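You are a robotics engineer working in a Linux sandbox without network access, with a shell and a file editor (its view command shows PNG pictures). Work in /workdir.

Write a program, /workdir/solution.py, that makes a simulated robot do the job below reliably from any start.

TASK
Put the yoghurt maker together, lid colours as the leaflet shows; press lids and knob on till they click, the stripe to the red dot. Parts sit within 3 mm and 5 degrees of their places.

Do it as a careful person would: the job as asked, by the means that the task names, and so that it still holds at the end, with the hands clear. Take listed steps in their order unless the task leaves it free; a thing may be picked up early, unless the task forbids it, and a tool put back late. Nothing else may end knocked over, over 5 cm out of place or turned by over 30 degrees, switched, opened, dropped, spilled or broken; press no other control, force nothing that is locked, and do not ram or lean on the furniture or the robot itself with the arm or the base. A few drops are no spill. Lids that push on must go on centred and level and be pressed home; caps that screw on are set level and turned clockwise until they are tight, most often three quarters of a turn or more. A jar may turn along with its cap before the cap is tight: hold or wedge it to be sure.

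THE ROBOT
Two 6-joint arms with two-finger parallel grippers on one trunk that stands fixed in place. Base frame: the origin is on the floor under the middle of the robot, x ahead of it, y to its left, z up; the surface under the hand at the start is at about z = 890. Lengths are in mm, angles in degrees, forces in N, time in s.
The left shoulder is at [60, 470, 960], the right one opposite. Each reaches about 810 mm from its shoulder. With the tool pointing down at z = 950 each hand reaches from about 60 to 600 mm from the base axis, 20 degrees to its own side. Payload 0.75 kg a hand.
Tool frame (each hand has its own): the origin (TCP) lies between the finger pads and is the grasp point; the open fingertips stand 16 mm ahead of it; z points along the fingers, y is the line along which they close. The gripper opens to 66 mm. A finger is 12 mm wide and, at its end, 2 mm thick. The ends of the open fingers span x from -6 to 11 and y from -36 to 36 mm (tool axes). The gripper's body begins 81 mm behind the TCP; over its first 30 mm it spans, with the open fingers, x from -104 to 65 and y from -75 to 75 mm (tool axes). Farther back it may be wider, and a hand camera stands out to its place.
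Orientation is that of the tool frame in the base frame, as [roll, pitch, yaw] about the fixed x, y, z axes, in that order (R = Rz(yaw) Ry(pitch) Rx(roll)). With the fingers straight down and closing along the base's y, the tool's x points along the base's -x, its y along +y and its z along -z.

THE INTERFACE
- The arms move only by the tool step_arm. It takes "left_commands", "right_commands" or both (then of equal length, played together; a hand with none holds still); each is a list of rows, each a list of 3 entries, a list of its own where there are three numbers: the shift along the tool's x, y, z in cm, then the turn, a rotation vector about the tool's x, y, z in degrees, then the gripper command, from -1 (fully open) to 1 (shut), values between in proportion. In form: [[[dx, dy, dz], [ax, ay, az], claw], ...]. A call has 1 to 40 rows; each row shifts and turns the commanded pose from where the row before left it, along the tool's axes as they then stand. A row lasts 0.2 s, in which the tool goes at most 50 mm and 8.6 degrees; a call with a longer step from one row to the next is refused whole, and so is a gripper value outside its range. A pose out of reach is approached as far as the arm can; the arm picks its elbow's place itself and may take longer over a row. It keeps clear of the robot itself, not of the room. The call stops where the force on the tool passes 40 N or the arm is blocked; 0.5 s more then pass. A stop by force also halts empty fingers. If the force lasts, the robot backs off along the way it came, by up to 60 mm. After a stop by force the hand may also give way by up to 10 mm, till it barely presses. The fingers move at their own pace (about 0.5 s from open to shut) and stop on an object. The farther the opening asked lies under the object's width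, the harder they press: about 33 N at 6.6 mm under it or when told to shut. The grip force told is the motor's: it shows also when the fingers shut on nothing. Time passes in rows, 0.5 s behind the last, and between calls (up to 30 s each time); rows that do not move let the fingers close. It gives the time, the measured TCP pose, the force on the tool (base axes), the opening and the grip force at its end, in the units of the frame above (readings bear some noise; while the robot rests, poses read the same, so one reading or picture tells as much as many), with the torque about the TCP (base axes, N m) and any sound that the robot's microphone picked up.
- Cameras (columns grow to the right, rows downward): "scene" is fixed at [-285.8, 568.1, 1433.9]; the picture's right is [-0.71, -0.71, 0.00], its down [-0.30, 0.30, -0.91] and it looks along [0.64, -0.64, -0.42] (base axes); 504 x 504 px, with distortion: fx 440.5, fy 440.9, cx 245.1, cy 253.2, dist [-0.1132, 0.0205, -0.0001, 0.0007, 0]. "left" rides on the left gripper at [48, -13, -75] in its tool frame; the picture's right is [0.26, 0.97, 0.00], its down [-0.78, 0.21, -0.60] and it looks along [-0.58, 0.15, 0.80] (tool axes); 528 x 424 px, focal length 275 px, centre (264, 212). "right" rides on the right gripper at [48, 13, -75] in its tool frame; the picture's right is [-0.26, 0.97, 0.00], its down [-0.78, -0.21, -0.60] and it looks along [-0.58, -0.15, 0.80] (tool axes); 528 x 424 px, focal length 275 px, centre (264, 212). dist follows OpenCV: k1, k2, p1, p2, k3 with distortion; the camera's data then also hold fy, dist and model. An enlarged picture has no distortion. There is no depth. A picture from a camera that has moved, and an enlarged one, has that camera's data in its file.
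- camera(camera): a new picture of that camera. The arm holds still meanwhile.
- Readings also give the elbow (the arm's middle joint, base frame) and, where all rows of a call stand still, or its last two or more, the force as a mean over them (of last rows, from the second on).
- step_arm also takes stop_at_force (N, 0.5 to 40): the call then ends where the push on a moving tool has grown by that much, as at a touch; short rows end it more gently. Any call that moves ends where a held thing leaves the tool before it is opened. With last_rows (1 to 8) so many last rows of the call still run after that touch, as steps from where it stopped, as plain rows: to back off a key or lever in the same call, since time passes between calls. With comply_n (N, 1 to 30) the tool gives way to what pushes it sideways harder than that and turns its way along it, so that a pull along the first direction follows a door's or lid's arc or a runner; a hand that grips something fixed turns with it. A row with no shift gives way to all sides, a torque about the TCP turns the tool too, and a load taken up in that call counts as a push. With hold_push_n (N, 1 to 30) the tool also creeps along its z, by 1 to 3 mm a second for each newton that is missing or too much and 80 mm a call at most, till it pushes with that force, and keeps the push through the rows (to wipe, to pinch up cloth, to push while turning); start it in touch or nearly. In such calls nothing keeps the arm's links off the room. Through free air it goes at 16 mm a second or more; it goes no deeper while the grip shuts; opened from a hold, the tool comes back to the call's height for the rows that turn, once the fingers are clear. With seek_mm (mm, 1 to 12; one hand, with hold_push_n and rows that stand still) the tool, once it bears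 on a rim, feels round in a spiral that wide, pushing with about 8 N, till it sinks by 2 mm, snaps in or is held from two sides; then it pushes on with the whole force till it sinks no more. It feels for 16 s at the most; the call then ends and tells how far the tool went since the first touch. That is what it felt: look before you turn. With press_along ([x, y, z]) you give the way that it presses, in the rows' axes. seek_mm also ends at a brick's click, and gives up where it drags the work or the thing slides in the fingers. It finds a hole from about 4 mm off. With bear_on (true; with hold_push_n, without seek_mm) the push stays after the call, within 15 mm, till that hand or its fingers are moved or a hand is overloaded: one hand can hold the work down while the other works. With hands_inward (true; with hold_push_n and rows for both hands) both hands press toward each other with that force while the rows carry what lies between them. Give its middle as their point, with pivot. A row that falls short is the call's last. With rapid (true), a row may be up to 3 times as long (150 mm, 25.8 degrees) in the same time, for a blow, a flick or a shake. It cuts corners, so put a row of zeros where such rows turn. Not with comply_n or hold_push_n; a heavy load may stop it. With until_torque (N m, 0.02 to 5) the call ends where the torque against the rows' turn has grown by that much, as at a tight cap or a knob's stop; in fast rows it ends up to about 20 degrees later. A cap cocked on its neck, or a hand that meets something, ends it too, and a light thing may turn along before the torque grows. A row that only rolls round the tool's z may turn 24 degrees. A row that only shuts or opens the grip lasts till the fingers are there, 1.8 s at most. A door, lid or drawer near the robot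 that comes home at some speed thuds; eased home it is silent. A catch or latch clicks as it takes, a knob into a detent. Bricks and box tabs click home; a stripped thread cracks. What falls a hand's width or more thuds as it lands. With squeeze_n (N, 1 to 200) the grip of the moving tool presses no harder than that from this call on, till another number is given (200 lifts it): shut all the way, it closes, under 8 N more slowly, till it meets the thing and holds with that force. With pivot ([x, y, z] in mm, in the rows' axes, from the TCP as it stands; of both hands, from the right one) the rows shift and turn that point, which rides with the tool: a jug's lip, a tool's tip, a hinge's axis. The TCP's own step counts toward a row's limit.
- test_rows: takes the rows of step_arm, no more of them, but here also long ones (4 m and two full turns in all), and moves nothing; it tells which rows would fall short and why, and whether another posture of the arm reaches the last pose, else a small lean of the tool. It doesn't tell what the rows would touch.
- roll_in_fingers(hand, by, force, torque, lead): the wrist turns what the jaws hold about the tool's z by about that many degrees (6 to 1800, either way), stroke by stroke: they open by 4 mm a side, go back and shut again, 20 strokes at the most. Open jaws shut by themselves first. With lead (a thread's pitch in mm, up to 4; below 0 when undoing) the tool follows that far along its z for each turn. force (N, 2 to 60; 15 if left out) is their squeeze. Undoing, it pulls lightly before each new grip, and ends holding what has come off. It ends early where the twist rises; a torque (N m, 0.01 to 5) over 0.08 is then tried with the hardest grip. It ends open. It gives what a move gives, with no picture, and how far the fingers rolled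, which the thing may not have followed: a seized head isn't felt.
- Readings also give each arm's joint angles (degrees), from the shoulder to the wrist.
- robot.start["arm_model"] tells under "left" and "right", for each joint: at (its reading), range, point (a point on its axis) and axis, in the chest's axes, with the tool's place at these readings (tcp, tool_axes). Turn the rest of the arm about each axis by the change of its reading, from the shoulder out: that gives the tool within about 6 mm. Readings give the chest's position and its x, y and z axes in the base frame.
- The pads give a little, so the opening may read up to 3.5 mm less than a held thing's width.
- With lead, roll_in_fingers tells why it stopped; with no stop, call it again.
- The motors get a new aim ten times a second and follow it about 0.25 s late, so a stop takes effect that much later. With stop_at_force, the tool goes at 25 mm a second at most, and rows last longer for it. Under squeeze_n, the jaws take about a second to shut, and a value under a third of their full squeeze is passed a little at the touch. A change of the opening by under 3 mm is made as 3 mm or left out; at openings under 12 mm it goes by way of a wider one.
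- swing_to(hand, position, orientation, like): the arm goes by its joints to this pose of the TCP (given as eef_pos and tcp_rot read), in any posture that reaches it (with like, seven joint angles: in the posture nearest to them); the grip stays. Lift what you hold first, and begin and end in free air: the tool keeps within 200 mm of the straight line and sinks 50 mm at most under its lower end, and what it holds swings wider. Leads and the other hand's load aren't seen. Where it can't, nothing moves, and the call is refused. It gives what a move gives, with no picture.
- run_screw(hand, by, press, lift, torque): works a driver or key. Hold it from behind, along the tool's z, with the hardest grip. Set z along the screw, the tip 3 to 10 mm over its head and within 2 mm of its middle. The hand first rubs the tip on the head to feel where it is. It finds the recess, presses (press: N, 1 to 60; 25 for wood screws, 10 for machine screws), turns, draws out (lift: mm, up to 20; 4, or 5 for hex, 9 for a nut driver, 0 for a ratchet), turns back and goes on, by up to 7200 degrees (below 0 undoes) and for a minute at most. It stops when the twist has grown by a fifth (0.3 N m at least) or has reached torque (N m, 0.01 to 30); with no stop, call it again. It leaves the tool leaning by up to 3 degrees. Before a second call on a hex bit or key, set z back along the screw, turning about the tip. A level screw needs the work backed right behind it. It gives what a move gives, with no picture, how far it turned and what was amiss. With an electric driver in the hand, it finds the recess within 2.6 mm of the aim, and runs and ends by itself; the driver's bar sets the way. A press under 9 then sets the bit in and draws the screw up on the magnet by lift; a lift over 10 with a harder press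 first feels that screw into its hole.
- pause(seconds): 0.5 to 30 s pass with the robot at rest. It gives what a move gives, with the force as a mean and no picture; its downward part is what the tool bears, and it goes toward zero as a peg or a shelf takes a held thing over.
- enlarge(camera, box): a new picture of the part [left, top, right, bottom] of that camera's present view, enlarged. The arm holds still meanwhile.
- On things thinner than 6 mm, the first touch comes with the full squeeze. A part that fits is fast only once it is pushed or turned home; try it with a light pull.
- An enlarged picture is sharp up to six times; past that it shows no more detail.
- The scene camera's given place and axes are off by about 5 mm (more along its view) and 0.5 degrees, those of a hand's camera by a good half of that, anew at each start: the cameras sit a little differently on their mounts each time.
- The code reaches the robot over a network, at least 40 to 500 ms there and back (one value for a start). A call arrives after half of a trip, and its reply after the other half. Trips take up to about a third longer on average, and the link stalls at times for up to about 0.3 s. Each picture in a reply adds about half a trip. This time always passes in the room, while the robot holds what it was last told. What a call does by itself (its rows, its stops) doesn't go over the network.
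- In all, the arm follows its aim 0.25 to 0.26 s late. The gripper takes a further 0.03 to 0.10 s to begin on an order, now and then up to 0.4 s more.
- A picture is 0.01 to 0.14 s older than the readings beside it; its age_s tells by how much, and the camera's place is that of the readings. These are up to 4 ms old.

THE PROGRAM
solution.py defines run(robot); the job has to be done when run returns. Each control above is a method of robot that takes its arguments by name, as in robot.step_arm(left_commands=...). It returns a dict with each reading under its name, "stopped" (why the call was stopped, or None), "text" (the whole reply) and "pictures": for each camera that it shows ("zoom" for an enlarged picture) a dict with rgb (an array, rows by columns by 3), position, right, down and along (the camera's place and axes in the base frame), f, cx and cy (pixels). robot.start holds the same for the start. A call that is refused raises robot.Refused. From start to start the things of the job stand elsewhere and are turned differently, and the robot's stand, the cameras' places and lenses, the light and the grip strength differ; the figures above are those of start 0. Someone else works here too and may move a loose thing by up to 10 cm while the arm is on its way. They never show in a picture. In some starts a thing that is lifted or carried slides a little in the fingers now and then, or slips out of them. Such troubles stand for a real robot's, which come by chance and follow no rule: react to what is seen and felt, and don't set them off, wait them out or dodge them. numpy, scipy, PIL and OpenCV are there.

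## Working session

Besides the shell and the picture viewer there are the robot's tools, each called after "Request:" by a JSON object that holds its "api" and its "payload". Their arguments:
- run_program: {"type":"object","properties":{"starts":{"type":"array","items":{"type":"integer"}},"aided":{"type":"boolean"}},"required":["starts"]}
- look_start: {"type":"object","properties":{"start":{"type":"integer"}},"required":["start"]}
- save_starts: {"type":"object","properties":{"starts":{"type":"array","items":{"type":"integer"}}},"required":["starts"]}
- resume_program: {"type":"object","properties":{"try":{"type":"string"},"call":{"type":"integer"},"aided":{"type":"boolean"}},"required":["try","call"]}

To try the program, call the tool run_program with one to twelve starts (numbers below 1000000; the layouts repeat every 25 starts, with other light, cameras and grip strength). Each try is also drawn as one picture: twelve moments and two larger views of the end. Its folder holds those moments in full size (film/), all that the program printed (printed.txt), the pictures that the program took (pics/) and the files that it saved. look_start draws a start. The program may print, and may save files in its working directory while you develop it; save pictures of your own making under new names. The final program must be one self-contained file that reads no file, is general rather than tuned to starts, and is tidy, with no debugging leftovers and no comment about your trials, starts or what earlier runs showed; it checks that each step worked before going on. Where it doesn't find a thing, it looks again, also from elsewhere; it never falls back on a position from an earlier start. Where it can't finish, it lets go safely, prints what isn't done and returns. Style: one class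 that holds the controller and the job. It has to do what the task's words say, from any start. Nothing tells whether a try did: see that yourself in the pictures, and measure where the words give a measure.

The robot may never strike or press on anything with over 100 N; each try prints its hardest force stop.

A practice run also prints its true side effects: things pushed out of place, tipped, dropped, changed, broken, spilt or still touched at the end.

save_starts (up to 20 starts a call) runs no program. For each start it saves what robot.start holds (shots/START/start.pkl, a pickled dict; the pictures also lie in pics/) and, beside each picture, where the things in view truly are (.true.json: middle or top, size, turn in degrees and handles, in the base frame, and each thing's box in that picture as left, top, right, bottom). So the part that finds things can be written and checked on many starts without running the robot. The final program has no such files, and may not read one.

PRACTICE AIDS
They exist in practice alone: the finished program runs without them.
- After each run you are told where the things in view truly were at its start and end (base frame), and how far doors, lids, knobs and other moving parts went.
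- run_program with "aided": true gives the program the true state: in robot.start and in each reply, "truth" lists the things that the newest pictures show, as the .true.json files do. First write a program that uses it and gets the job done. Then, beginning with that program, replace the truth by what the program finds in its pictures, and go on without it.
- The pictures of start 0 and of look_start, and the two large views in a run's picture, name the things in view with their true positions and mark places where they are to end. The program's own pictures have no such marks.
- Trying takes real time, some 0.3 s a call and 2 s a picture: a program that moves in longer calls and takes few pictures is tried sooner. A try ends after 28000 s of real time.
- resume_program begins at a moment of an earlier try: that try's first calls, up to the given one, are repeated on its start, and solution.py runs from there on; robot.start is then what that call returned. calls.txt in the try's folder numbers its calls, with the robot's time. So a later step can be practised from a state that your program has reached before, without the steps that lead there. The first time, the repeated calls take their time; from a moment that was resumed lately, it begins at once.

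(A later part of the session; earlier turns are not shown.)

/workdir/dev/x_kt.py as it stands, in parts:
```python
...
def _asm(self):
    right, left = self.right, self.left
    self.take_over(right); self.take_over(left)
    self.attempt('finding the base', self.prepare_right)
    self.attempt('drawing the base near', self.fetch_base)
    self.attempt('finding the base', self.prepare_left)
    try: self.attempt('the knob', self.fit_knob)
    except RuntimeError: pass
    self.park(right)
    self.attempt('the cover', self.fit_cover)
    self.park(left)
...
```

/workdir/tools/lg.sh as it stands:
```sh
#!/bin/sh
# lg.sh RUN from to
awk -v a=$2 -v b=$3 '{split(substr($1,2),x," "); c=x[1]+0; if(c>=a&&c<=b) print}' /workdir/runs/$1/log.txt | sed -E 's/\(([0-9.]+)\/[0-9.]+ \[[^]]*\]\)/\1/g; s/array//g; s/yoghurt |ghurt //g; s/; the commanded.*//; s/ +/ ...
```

View /workdir/view/a.png

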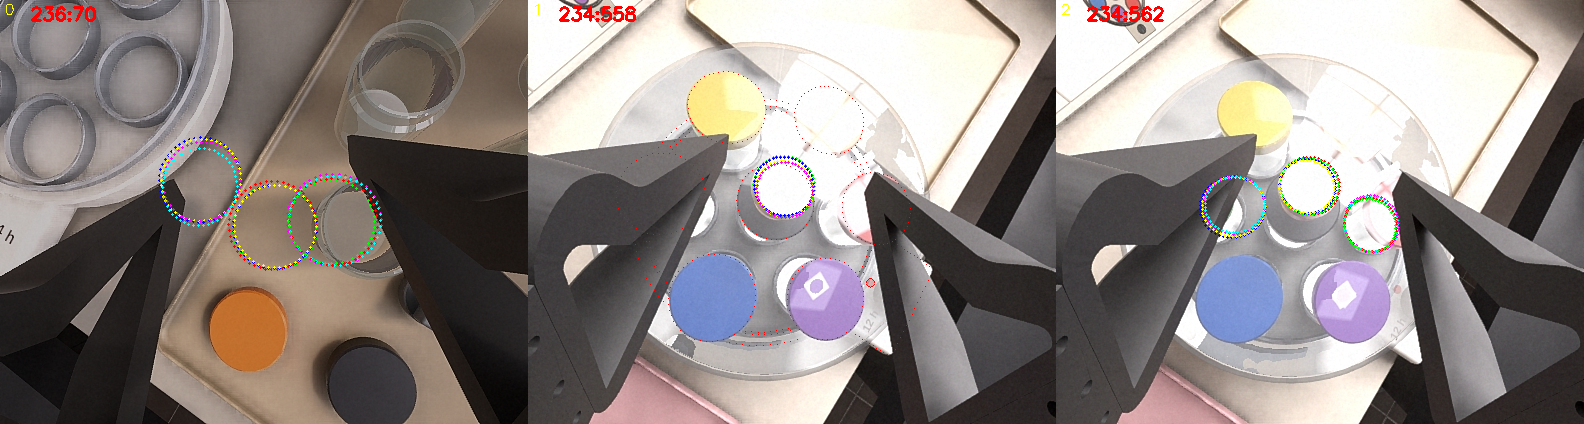

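```bash
cd /workdir && for r in 219 229 231; do awk '/== the knob/,/ load /' runs/036_start$r/log.txt | grep -E "measure|lower|grip|hover|SETB" | sed -E 's/ +/ /g; s/RuntimeError: //' | cut -c1-112 | head -13; echo; done; c=$(grep "passed its limit" runs/036_start237/log.txt | head -1 | sed -E 's/^\[([0-9]+) .*/\1/'); tools/lg.sh 036_start237 $((c-8)) $((c+8)) 150
```

```text
[502 881] measure knob True [ 455.94 -308.8 913.58] d [ 1.94 3.2 -4.42] 0.72 0.74 0.75 0.74 TRUE imer knob [456.
[506 892] measure knob True [ 461.31 -312.6 909.27] d [ 5.37 -3.81 -4.31] 0.66 0.65 0.63 0.66 TRUE imer knob [45
[508 894] measure knob True [ 459.41 -312.24 913.69] d [-1.9 0.36 4.43] 0.68 0.67 0.66 0.65 TRUE imer knob [456.
[510 898] hover [ 459.41 -312.24 903.69] calls 1 miss [0.22 0.44] h 20.9 tilt 0 
[512 901] lower right none calls 2 above 6.0 miss [1.77 0.8 ] F [-8.0, -1.7, 9.6]
[512 901] !! SETBACK the fingers did not shut on the part
[530 937] measure knob True [ 455.75 -309.07 916.38] d [ 2.75 0.93 -1.62] 0.74 0.74 0.74 0.73 TRUE imer knob [45
[534 948] measure knob True [ 456.34 -310.5 919.19] d [ 0.59 -1.43 2.81] 0.67 0.65 0.63 0.62 TRUE imer knob [456
[536 950] measure knob True [ 456.16 -310.06 919.73] d [-0.18 0.43 0.54] 0.70 0.69 0.68 0.67 TRUE imer knob [456
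[539 955] hover [ 456.16 -310.06 909.73] calls 2 miss [-0.03 0.43] h 23.3 tilt 0 
[540 957] lower right none calls 1 above 0.2 miss [0.34 0.59] F [-2.3, -1.3, 4.8]
[541 959] grip 10.9 moved [ 0.12 -0.01 -0.21]

[491 1013] measure knob True [ 456.92 -317.5 917.73] d [ 0.92 0.5 -0.27] 0.70 0.71 0.71 0.69 
[496 1032] measure knob True [ 456.87 -317.72 921.06] d [-0.05 -0.22 3.33] 0.65 0.65 0.64 0.65 
[498 1034] measure knob True [ 459.45 -311.99 911.26] d [ 2.58 5.73 -9.8 ] 0.63 0.63 0.63 0.63 
[504 1046] hover [ 459.45 -311.99 901.26] calls 5 miss [-0.03 -0.26] h 22.3 tilt 0 
[506 1050] lower right none calls 2 above 8.1 miss [ 1.97 -0.01] F [-14.2, -5.0, 9.3]
[506 1050] !! SETBACK the fingers did not shut on the part
[525 1098] measure knob True [ 457.74 -317.05 916.22] d [ 1.74 -1.05 -1.78] 0.76 0.77 0.77 0.75 
[530 1116] measure knob True [ 460.05 -312.13 910.05] d [ 2.31 4.92 -6.17] 0.62 0.63 0.65 0.65 
[532 1118] measure knob True [ 459.47 -312.76 913.27] d [-0.57 -0.63 3.22] 0.61 0.60 0.60 0.59 
[539 1131] hover [ 459.47 -312.76 903.27] calls 6 miss [-0.31 1.22] h 24.2 tilt 0 
[541 1136] lower right none calls 2 above 6.3 miss [1.71 1.37] F [-5.4, -2.0, 8.4]
[541 1136] !! SETBACK the fingers did not shut on the part
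[559 1181] measure knob True [ 457.49 -317.41 917.72] d [ 1.49 -3.41 -0.28] 0.77 0.77 0.77 0.76 

[525 953] measure knob True [ 467.4 -294.84 915.13] d [ 3.4 4.16 -2.87] 0.80 0.81 0.81 0.80 
[529 965] measure knob False [ 467.4 -294.84 915.13] d [0. 0. 0.] 0.27 0.29 0.31 0.32 
[529 965] !! SETBACK the part is not where it was seen
[546 999] measure knob True [ 467.36 -295.1 914.6 ] d [ 1.36 2.9 -3.4 ] 0.75 0.76 0.77 0.76 
[550 1011] measure knob True [ 468.44 -298.33 918.91] d [ 1.08 -3.23 4.31] 0.26 0.27 0.28 0.30 0.74 0.73 0.72 0.
[552 1013] measure knob True [ 468.5 -297.82 918.96] d [0.06 0.5 0.05] 0.74 0.74 0.73 0.67 
[556 1019] hover [ 468.5 -297.82 908.96] calls 3 miss [ 0.43 -0.12] h 24.0 tilt 0 
[557 1022] lower right none calls 1 above -0.1 miss [ 0.58 -0.06] F [-3.5, -1.3, 4.1]
[558 1023] grip 10.8 moved [0.11 0.12 0.01]

[218 439] measure jar True [ 776.77 -389.57 953.88] d [ 7.77 2.43 -8.12] 0.51 0.56 0.60 0.61 TRUE jar [775.0, -388.0] yaw -16.0 tilt 0 z [890.0, 958.0
[220 442] measure jar True [ 776.52 -389.48 954.76] d [-0.25 0.09 0.88] 0.63 0.63 0.62 0.62 TRUE jar [775.0, -388.0] yaw -16.0 tilt 0 z [890.0, 958.0]
[221 444] hover [ 776.52 -389.48 930.76] calls 1 miss [0.34 0.86] h 38.6 tilt 42 
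[223 449] lower right none calls 2 above 1.0 miss [0.01 1.4 ] F [-6.3, -0.9, 2.1]
[224 451] grip 47.9 moved [ 0.31 0.02 -0.19]
[225 453] TEXT step_arm ['stops so far: 1, the hardest at 40 N', 'stopped in row 7 (right hand): the force on the tool passed its limit at 40 N (the r
[225 453] !! SETBACK RuntimeError: the right arm stopped: stopped in row 7 (right hand): the force on the tool passed its limit at 40 N (the readings 
[226 456] TEXT step_arm ['stops so far: 1, the hardest at 40 N']
[227 457] TEXT swing_to ['stops so far: 1, the hardest at 40 N']
[228 463] TEXT step_arm ['stops so far: 1, the hardest at 40 N']
[229 463] load [16.75 1.54 -8.01] d [-0.95 1.54 -2.33] at [ 362.7 -117.38 1094.03] 0.37 0.50 0.48 0.48 0.47 0.47 0.45 0.45 0.25 0.35 0.22 0.33 TRUE ja
[229 463] base (([461.94, -40.49, 936. ]), -3.6, ([0., 0.])) 0.77 ('TRUE', ([458.93, -39.09]), -4.0)
[230 466] TEXT step_arm ['stops so far: 1, the hardest at 40 N']
[231 468] TEXT step_arm ['stops so far: 1, the hardest at 40 N']
[232 470] TEXT step_arm ['stops so far: 1, the hardest at 40 N']
[233 472] TEXT step_arm ['stops so far: 1, the hardest at 40 N']
[233 472] hover [397.43 -72.46 933. ] calls 4 miss [ 0.46 -0.27] h 12.9 tilt 42 
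```

```bash
cd /workdir && ls && wc -l src/*.py && cat build.sh && grep -n "def " src/c_job.py
```

```text
__pycache__
build.sh
dev
pics
runs
shots
solution.py
src
src_020
src_028
src_034
start0
tools
view
  248 src/a_head.py
  321 src/b_find.py
  923 src/c_job.py
 1492 total
#!/bin/sh
cd /workdir
if [ "$1" = final ]; then cat src/a_head.py src/b_find.py src/c_job.py > solution.py; else cat src/a_head.py src/b_find.py src/c_job.py dev/dbg.py $1 > solution.py; fi
python3 -m py_compile solution.py
6:    def __init__(self, robot):
17:    def new_arm(self, name, side):
36:    def read(self, arm, reply):
42:    def where(self, arm, point=PAD, joints=None):
47:    def tool_axes(self, arm):
50:    def play(self, arm, aims):
68:    def anchor(self, arm):
74:    def take_over(self, arm):
83:    def lag(self, arm, joints, way):
90:    def give(self, arm, joints, force):
94:    def ramp(self, arm, start, end, speed):
102:    def glide(self, arm, goal, speed=40, free=True, force=np.zeros(3)):
113:    def relax(self, arm):
117:    def grip(self, arm, opening):
121:    def posture(self, arm, place, up, point=PAD, azimuth=None):
132:    def least_tilt(self, arm, places, most, azimuth=None):
143:    def swung(self, arm, joints, z, point=PAD):
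150:    def raised(self, arm, joints, z):
157:    def carry_level(self, arm):
164:    def rise(self, arm, z=None):
171:    def travel(self, arm, goal):
182:    def hover(self, arm, place, up, height, point=PAD, azimuth=None, tolerance=0.6):
202:    def lower(self, arm, z, point=PAD, tries=2):
210:    def lift(self, arm, by):
213:    def press(self, arm, forces):
224:    def outpost(self, arm, azimuth, radius, z, tilt):
228:    def park(self, arm):
236:    def axes_of(picture):
239:    def look(self, arm):
249:    def posed(self, arm, view):
262:    def find_lens(self, arm, view):
272:    def fit_base(self, view, base, spread, least=0.45):
281:    def confirm_base(self, arm, view):
288:    def calibrate(self, arm):
292:        def misses(x):
310:    def sight_base(self, arm):
338:    def find_base(self, arm):
346:    def study_base(self, arm, stations):
356:    def refind_base(self, arm):
360:    def read_leaflet(self):
374:    def survey(self, arm):
388:        def candidates(name, kind, least, others=()):
416:    def loose(arm):
419:    def measure(self, view, part, within):
444:    def holds(arm):
447:    def measure_load(self, arm, view):
465:    def noted(self, arm, name):
474:    def roomiest(self, arm, place, opening, attitudes):
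494:    def grasp(self, arm, part, goal):
505:    def sight(self, arm, part, up, azimuth, height, within):
516:    def seize(self, arm, part, up, azimuth):
534:    def pick(self, arm, part, up, azimuth):
546:    def take_up(self, arm, part, top, up):
554:    def foot(self, arm):
558:    def carry_over(self, arm, spot, z, azimuth=None):
573:    def land(self, arm, place, depth, tolerance, azimuth=None):
593:    def release(self, arm):
601:    def vacancy(self, arm, kind):
603:        def rank(spot):
609:    def set_aside(self, arm, turned=0):
624:    def turn_up(self, arm, jar):
647:    def inspect(self, arm, part, within):
658:    def prepare_right(self):
663:    def prepare_left(self):
671:    def base_is_near(self):
675:    def fetch_base(self):
708:    def seat_jar(self, well):
738:    def owner(self, colour):
751:    def other(self, arm):
754:    def lay_lid(self, arm, colour, well):
765:    def hand_over(self, colour, well):
775:    def check_lid(self):
796:    def fit_lid(self, well):
818:    def fit_knob(self):
847:    def fit_cover(self):
862:    def recover(self):
874:    def attempt(self, what, step, *arguments):
886:    def far_first(self, arm):
890:    def assemble(self):
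902:    def undone(self):
908:    def work(self):
922:def run(robot):
```

```bash
cd /workdir && cat src/a_head.py && grep -n "^def \|^class " src/b_find.py
```

```text
"""Puts a yoghurt maker together with two soft-jointed arms and their hand cameras.

Lengths are in mm, angles in degrees, forces in N. Each arm works in the robot's base frame as
that arm measures it, after it has calibrated itself on the maker's ring of wells.
"""
import itertools
from contextlib import suppress
from types import SimpleNamespace as Record

import cv2
import numpy as np
from scipy.optimize import least_squares
from scipy.spatial.transform import Rotation

UP = np.array([0.0, 0.0, 1.0])
TABLE = 890.0
TRAY = TABLE + 4
CLEAR = TABLE + 124                 # nothing on the table stands this high

# The arms.
JOINTS = [0, 1, 3, 4, 5, 6]         # the readings that belong to real joints
SHOULDER = np.eye(6)[1]
STIFFNESS = np.array([2.5, 4.3, 5.5, 5.0, 5.0, 5.0])      # N m for a degree
PAD = np.array([2.6, 0.0, 12.0])    # where the fingers hold a thing, in the tool frame
TIP = np.array([-2.4, 0.0, 15.5])   # the edge of the shut fingers that presses
OPEN = 66.0
# The corners of a finger; y counts outward from its pad.
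FINGER = np.array([[7.7, 0.8, 15.5], [-2.4, 0.4, 15.5], [19.8, 23.4, -40], [-30.3, 9, -50],
                   [25, 4, -46], [25, 34, -46], [25, 36, -62], [-25, 36, -62], [-25, 7, -62]])
# Points on the outside of the fingers' rail and of the housings before and behind it.
BODY = np.array([(x, y, -72) for x in (-25, 25) for y in range(-75, 76, 25)]
                + [(x, y, z) for x, z in ((62, -72), (-80, -100), (-104, -115)) for y in (-25, 0, 25)])
ROOM = 8.0                          # the gap that the hand should keep from other things

# The maker's base. Its x axis points from the panel to the back.
BASE_RADIUS = 114.0
WELL_TOP, FLOOR, PANEL = TABLE + 46, TABLE + 36, TABLE + 31
WELLS = np.array([[0.0, 0.0]] + [[72 * np.cos(a), 72 * np.sin(a)] for a in np.radians(range(30, 360, 60))])
DOT, SHAFT = np.array([-119.1, 0.0]), np.array([-142.0, 0.0])

# The kinds of parts. A part is found by its rim (radii and bright sides) and measured by its edges
# (radius, depth under the top, bright side), which must show at least so clearly. hold is how far
# under the top the pads go, width what the gripper then reads, opening how far it opens before.
# bulk is the radius of the room that the part takes up on the table.
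WELL = Record(rim=((26.0, 1), (28.8, -1)), edges=((26.0, 1.6, 1), (28.8, 0.0, -1)), clearly=0.33,
              hold=4.5, width=55.5, opening=OPEN)
JAR = Record(rim=((20.6, 1), (23.2, -1)), edges=((19.9, 0.0, 1),), clearly=0.33,
             radius=25, bulk=25, height=68, hold=24, width=48.8, opening=62)
LID = Record(rim=((25.9, 0),), edges=((25.9, 0.5, 0),), clearly=0.45,
             radius=26, bulk=26, height=13, hold=5.5, width=50.1, opening=60)
KNOB = Record(rim=((17.2, 1),), edges=((16.45, 12.5, 1), (16.6, 24.8, 1)), clearly=0.45,
              radius=17, bulk=17, height=24, hold=10, width=10.8, opening=26)
COVER = Record(rim=((16.1, -1),), edges=((15.55, 0.5, -1),), clearly=0.45,
               radius=17, bulk=110, height=109, hold=11, width=32.3, opening=56)
LYING = Record(clearly=0.45,        # a jar on its side
               radius=40, bulk=40, height=50, hold=25, width=48.8, opening=OPEN)
STRIPE = (1.9, 14.45)               # from where to where the knob's stripe runs
JAR_TOP = FLOOR + JAR.height
LID_TOP = JAR_TOP + 4

# The lids that are not black: hue and least saturation.
COLOURS = {'red': (0, 0.4), 'orange': (25, 0.3), 'yellow': (52, 0.2), 'green': (135, 0.15),
           'blue': (218, 0.36), 'purple': (272, 0.3)}


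def unit(v):
    return v / (np.linalg.norm(v, axis=-1, keepdims=True) + 1e-12)


def turn(rotvec):
    """The matrix of a rotation vector in degrees."""
    return cv2.Rodrigues(np.radians(np.asarray(rotvec, float)))[0]


def turn_of(matrix):
    """The rotation vector, in degrees, of a matrix."""
    return np.degrees(Rotation.from_matrix(matrix).as_rotvec())


def nearest_rotation(matrix):
    u, _, v = np.linalg.svd(matrix)
    return u @ v


def heading(degrees):
    return np.array([np.cos(np.radians(degrees)), np.sin(np.radians(degrees)), 0.0])


def bearing(v):
    return float(np.degrees(np.arctan2(v[1], v[0])))


def wrap(degrees):
    return (degrees + 180.0) % 360.0 - 180.0


def at(xy, z):
    return np.array([xy[0], xy[1], z], float)


def apart(a, b):
    """The distance of two places as seen from above."""
    return float(np.hypot(a[0] - b[0], a[1] - b[1]))


def circle(centre, radius, z, n=60, bright=0):
    """A level circle as an outline.

    An outline's rows hold a point, the tangent there, and the brighter side: 1 for the right of
    the tangent (a circle's outside), -1 for the left, 0 where it is not known.
    """
    a = np.linspace(0, 2 * np.pi, n, endpoint=False)
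    return np.c_[centre[0] + radius * np.cos(a), centre[1] + radius * np.sin(a), np.full(n, z),
                 -np.sin(a), np.cos(a), np.zeros(n), np.full(n, bright)]


def segment(a, b, n=12, bright=0):
    """A straight edge as an outline."""
    a, b = np.asarray(a, float), np.asarray(b, float)
    points = a + np.linspace(0.08, 0.92, n)[:, None] * (b - a)
    return np.c_[points, np.tile(unit(b - a), (n, 1)), np.full(n, bright)]


def placed(outline, rotation, shift, pivot=0.0):
    """The outline turned about the pivot, then shifted."""
    points = (outline[:, :3] - pivot) @ rotation.T + pivot + shift
    return np.c_[points, outline[:, 3:6] @ rotation.T, outline[:, 6]]


def facing(outline, place):
    """For the points of a circle: the slope at which its outer wall is seen from the place."""
    to_place = place - outline[:, :3]
    return (to_place[:, 0] * outline[:, 4] - to_place[:, 1] * outline[:, 3]) / to_place[:, 2]


def sample(image, pixels):
    """The image's values at fractional pixels; zero outside it."""
    flat = pixels.reshape(-1, 2).astype(np.float32)
    grid = np.vstack([flat, np.zeros((-len(flat) % 256, 2), np.float32)]).reshape(-1, 256, 2)
    values = cv2.remap(image, grid, None, cv2.INTER_LINEAR).reshape((-1,) + image.shape[2:])
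    return values[:len(flat)].reshape(pixels.shape[:-1] + image.shape[2:])


def project(view, points):
    v = (np.asarray(points, float) - view.place) @ view.axes
    return view.centre + view.f * v[..., :2] / np.maximum(v[..., 2:], 1.0)


def ray(view, pixels):
    d = (np.asarray(pixels, float) - view.centre) / view.f
    return np.concatenate([d, np.ones(d.shape[:-1] + (1,))], -1) @ view.axes.T


def on_level(view, pixels, z):
    """Where the pixels' rays meet the level z."""
    d = ray(view, pixels)
    return view.place + d * (z - view.place[2]) / np.minimum(d[..., 2:], -1e-3)


def gradients(rgb, blur=0.8):
    """Gradients of the logarithm of each colour, which exposure and cast do not change."""
    light = cv2.GaussianBlur(np.log(rgb.astype(np.float32) + 12), (0, 0), blur)
    return [cv2.Sobel(light, cv2.CV_32F, *d, ksize=1) / 2 for d in ((1, 0), (0, 1))]


def edge_strength(view, pixels, normals, bright):
    """How clearly, from 0 to 1, edges with these normals and bright sides run through the pixels."""
    gx, gy = sample(view.gradients[0], pixels), sample(view.gradients[1], pixels)
    nx, ny = normals[..., :1], normals[..., 1:]
    across, along = gx * nx + gy * ny, gx * ny - gy * nx
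    either = np.sqrt((across ** 2).mean(-1)) - np.sqrt((along ** 2).mean(-1))
    one_way = bright * across.mean(-1) - np.abs(along.mean(-1))
    excess = np.maximum(np.where(bright == 0, either, one_way), 0)
    return excess / (excess + 0.03)


def outline_pixels(view, outline):
    pixels = project(view, outline[:, :3])
    tangent = unit(project(view, outline[:, :3] + 0.1 * outline[:, 3:6]) - pixels)
    return pixels, np.c_[-tangent[:, 1], tangent[:, 0]]


def fit_outline(view, outline, pivot, spread, reach=6.0, mask=None):
    """Moves an outline rigidly onto the picture's edges.

    spread holds the expected size of the shift (3 values) and of the turn about the pivot (3
    values); reach is how many pixels away the edges may lie. The result tells the motion, how
    clear the edges are there (score), and which share of the outline is in sight (seen).
    """
    mask = view.clear if mask is None else mask
    stiffness = 1 / np.maximum(np.asarray(spread, float), 1e-4) ** 2
    bright = outline[:, 6]
    motion = np.zeros(6)
    for width in np.geomspace(max(reach, 0.7), 0.7, 18):
        moved = placed(outline, turn(motion[3:]), motion[:3], pivot)
        pixels, normals = outline_pixels(view, moved)
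        v = (moved[:, :3] - view.place) @ view.axes
        slope = np.c_[normals, -(normals * v[:, :2]).sum(1) / v[:, 2]] * (view.f / v[:, 2:]) @ view.axes.T
        jacobian = np.c_[slope, np.radians(np.cross(moved[:, :3] - pivot - motion[:3], slope))]
        steps = np.linspace(-2.5, 2.5, 21) * width
        probes = pixels[:, None] + steps[:, None] * normals[:, None]
        weights = (edge_strength(view, probes, normals[:, None], bright[:, None]) * sample(mask, probes)) ** 3
        weights *= np.exp(-0.5 * (steps / width) ** 2)
        total = weights.sum(1)
        miss = (weights * steps).sum(1) / (total + 1e-9)
        trust = total / (total + 0.5) / (2 * width) ** 2
        normal = jacobian.T @ (jacobian * trust[:, None]) + np.diag(stiffness)
        motion += np.linalg.solve(normal, 1.5 * jacobian.T @ (trust * miss) - stiffness * motion)
    pixels, normals = outline_pixels(view, placed(outline, turn(motion[3:]), motion[:3], pivot))
    seen = sample(mask, pixels)
    score = (edge_strength(view, pixels, normals, bright) * seen).sum() / (seen.sum() + 1e-6)
    return Record(shift=motion[:3], turn=turn(motion[3:]), score=float(score), seen=float(seen.mean()))


def level_grid(corner, size, step=1.0):
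    x, y = (corner[i] + step * np.arange(int(size[i] / step)) for i in (0, 1))
    return np.stack(np.meshgrid(x, y, indexing='ij'), -1)


def raised_grid(grid, z):
    return np.dstack([grid, np.full(grid.shape[:2], z)])


def ring_votes(view, grid, z, edges):
    """For each place of a 1 mm grid: the evidence of a level ring there, and the share in sight.

    edges lists the radius and the bright side of each of the ring's edges.
    """
    pixels = project(view, raised_grid(grid, z))
    seen = cv2.erode(sample(view.clear, pixels), np.ones((3, 3)))
    along_y, along_x = gradients(sample(cv2.GaussianBlur(view.rgb, (0, 0), 0.6), pixels), 0.6)
    cos2, sin2 = (along_x ** 2 - along_y ** 2).mean(-1), (2 * along_x * along_y).mean(-1)
    scale = seen / (np.hypot(cos2, sin2) + 0.012 ** 2)
    cos1, sin1 = along_x.mean(-1) * np.sqrt(scale), along_y.mean(-1) * np.sqrt(scale)
    n = int(max(r for r, _ in edges)) + 3
    dx, dy = np.mgrid[-n:n + 1, -n:n + 1].astype(np.float32)
    distance = np.hypot(dx, dy) + 1e-6
    dx, dy = dx / distance, dy / distance
    rings = [np.exp(-0.5 * (distance - r) ** 2) for r, _ in edges]
    whole = sum(rings)
    signed = sum(ring * bright for ring, (_, bright) in zip(rings, edges))
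    unsigned = sum(ring * (bright == 0) for ring, (_, bright) in zip(rings, edges))

    def summed(field, kernel):
        return cv2.filter2D(field, -1, kernel / whole.sum(), borderType=cv2.BORDER_CONSTANT)

    votes = summed(cos2 * scale, unsigned * (dx ** 2 - dy ** 2)) + summed(sin2 * scale, unsigned * 2 * dx * dy)
    return votes + summed(cos1, signed * dx) + summed(sin1, signed * dy), summed(seen, whole)
3:def peaks(field, least, spacing):
10:def steepness(view, grid, z):
15:def top_votes(views, grid, z, kind):
29:def tint(view, points):
35:def lying_votes(views, grid, z):
53:def mouth_bearing(view, middle, yaw):
68:def masked(view, hulls, margin):
78:def finger_corners(width):
82:def finger_outline(width):
87:def rectangle(x0, x1, half_width):
93:def part_outline(kind, top):
97:def knob_outline(top, yaw, place):
107:def fit_part(view, kind, top, yaw, depths, reaches, mask=None):
119:def on_base(base, xy, z):
124:def unhidden(outline, place, tops):
135:def base_outline(base, contents, place):
156:def top_in_base(kind):
160:def search_base(view, contents, yaw):
180:def redness_of_dot(view, base):
189:def drift_of_print(before, after, shaft, yaw):
203:def stripe_of(view, top):
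217:def hand_points(opening):
223:def least_gap(points, cylinders):
229:def hue_and_saturation(rgb):
234:def nearest_colour(hue):
239:def lid_colour(views, top):
253:def read_plan(rgb):
286:def kinematics(model, joints):
299:def joints_for(model, place, axes, joints):
313:def tilted(degrees):
318:def attitude(azimuth, up):
```

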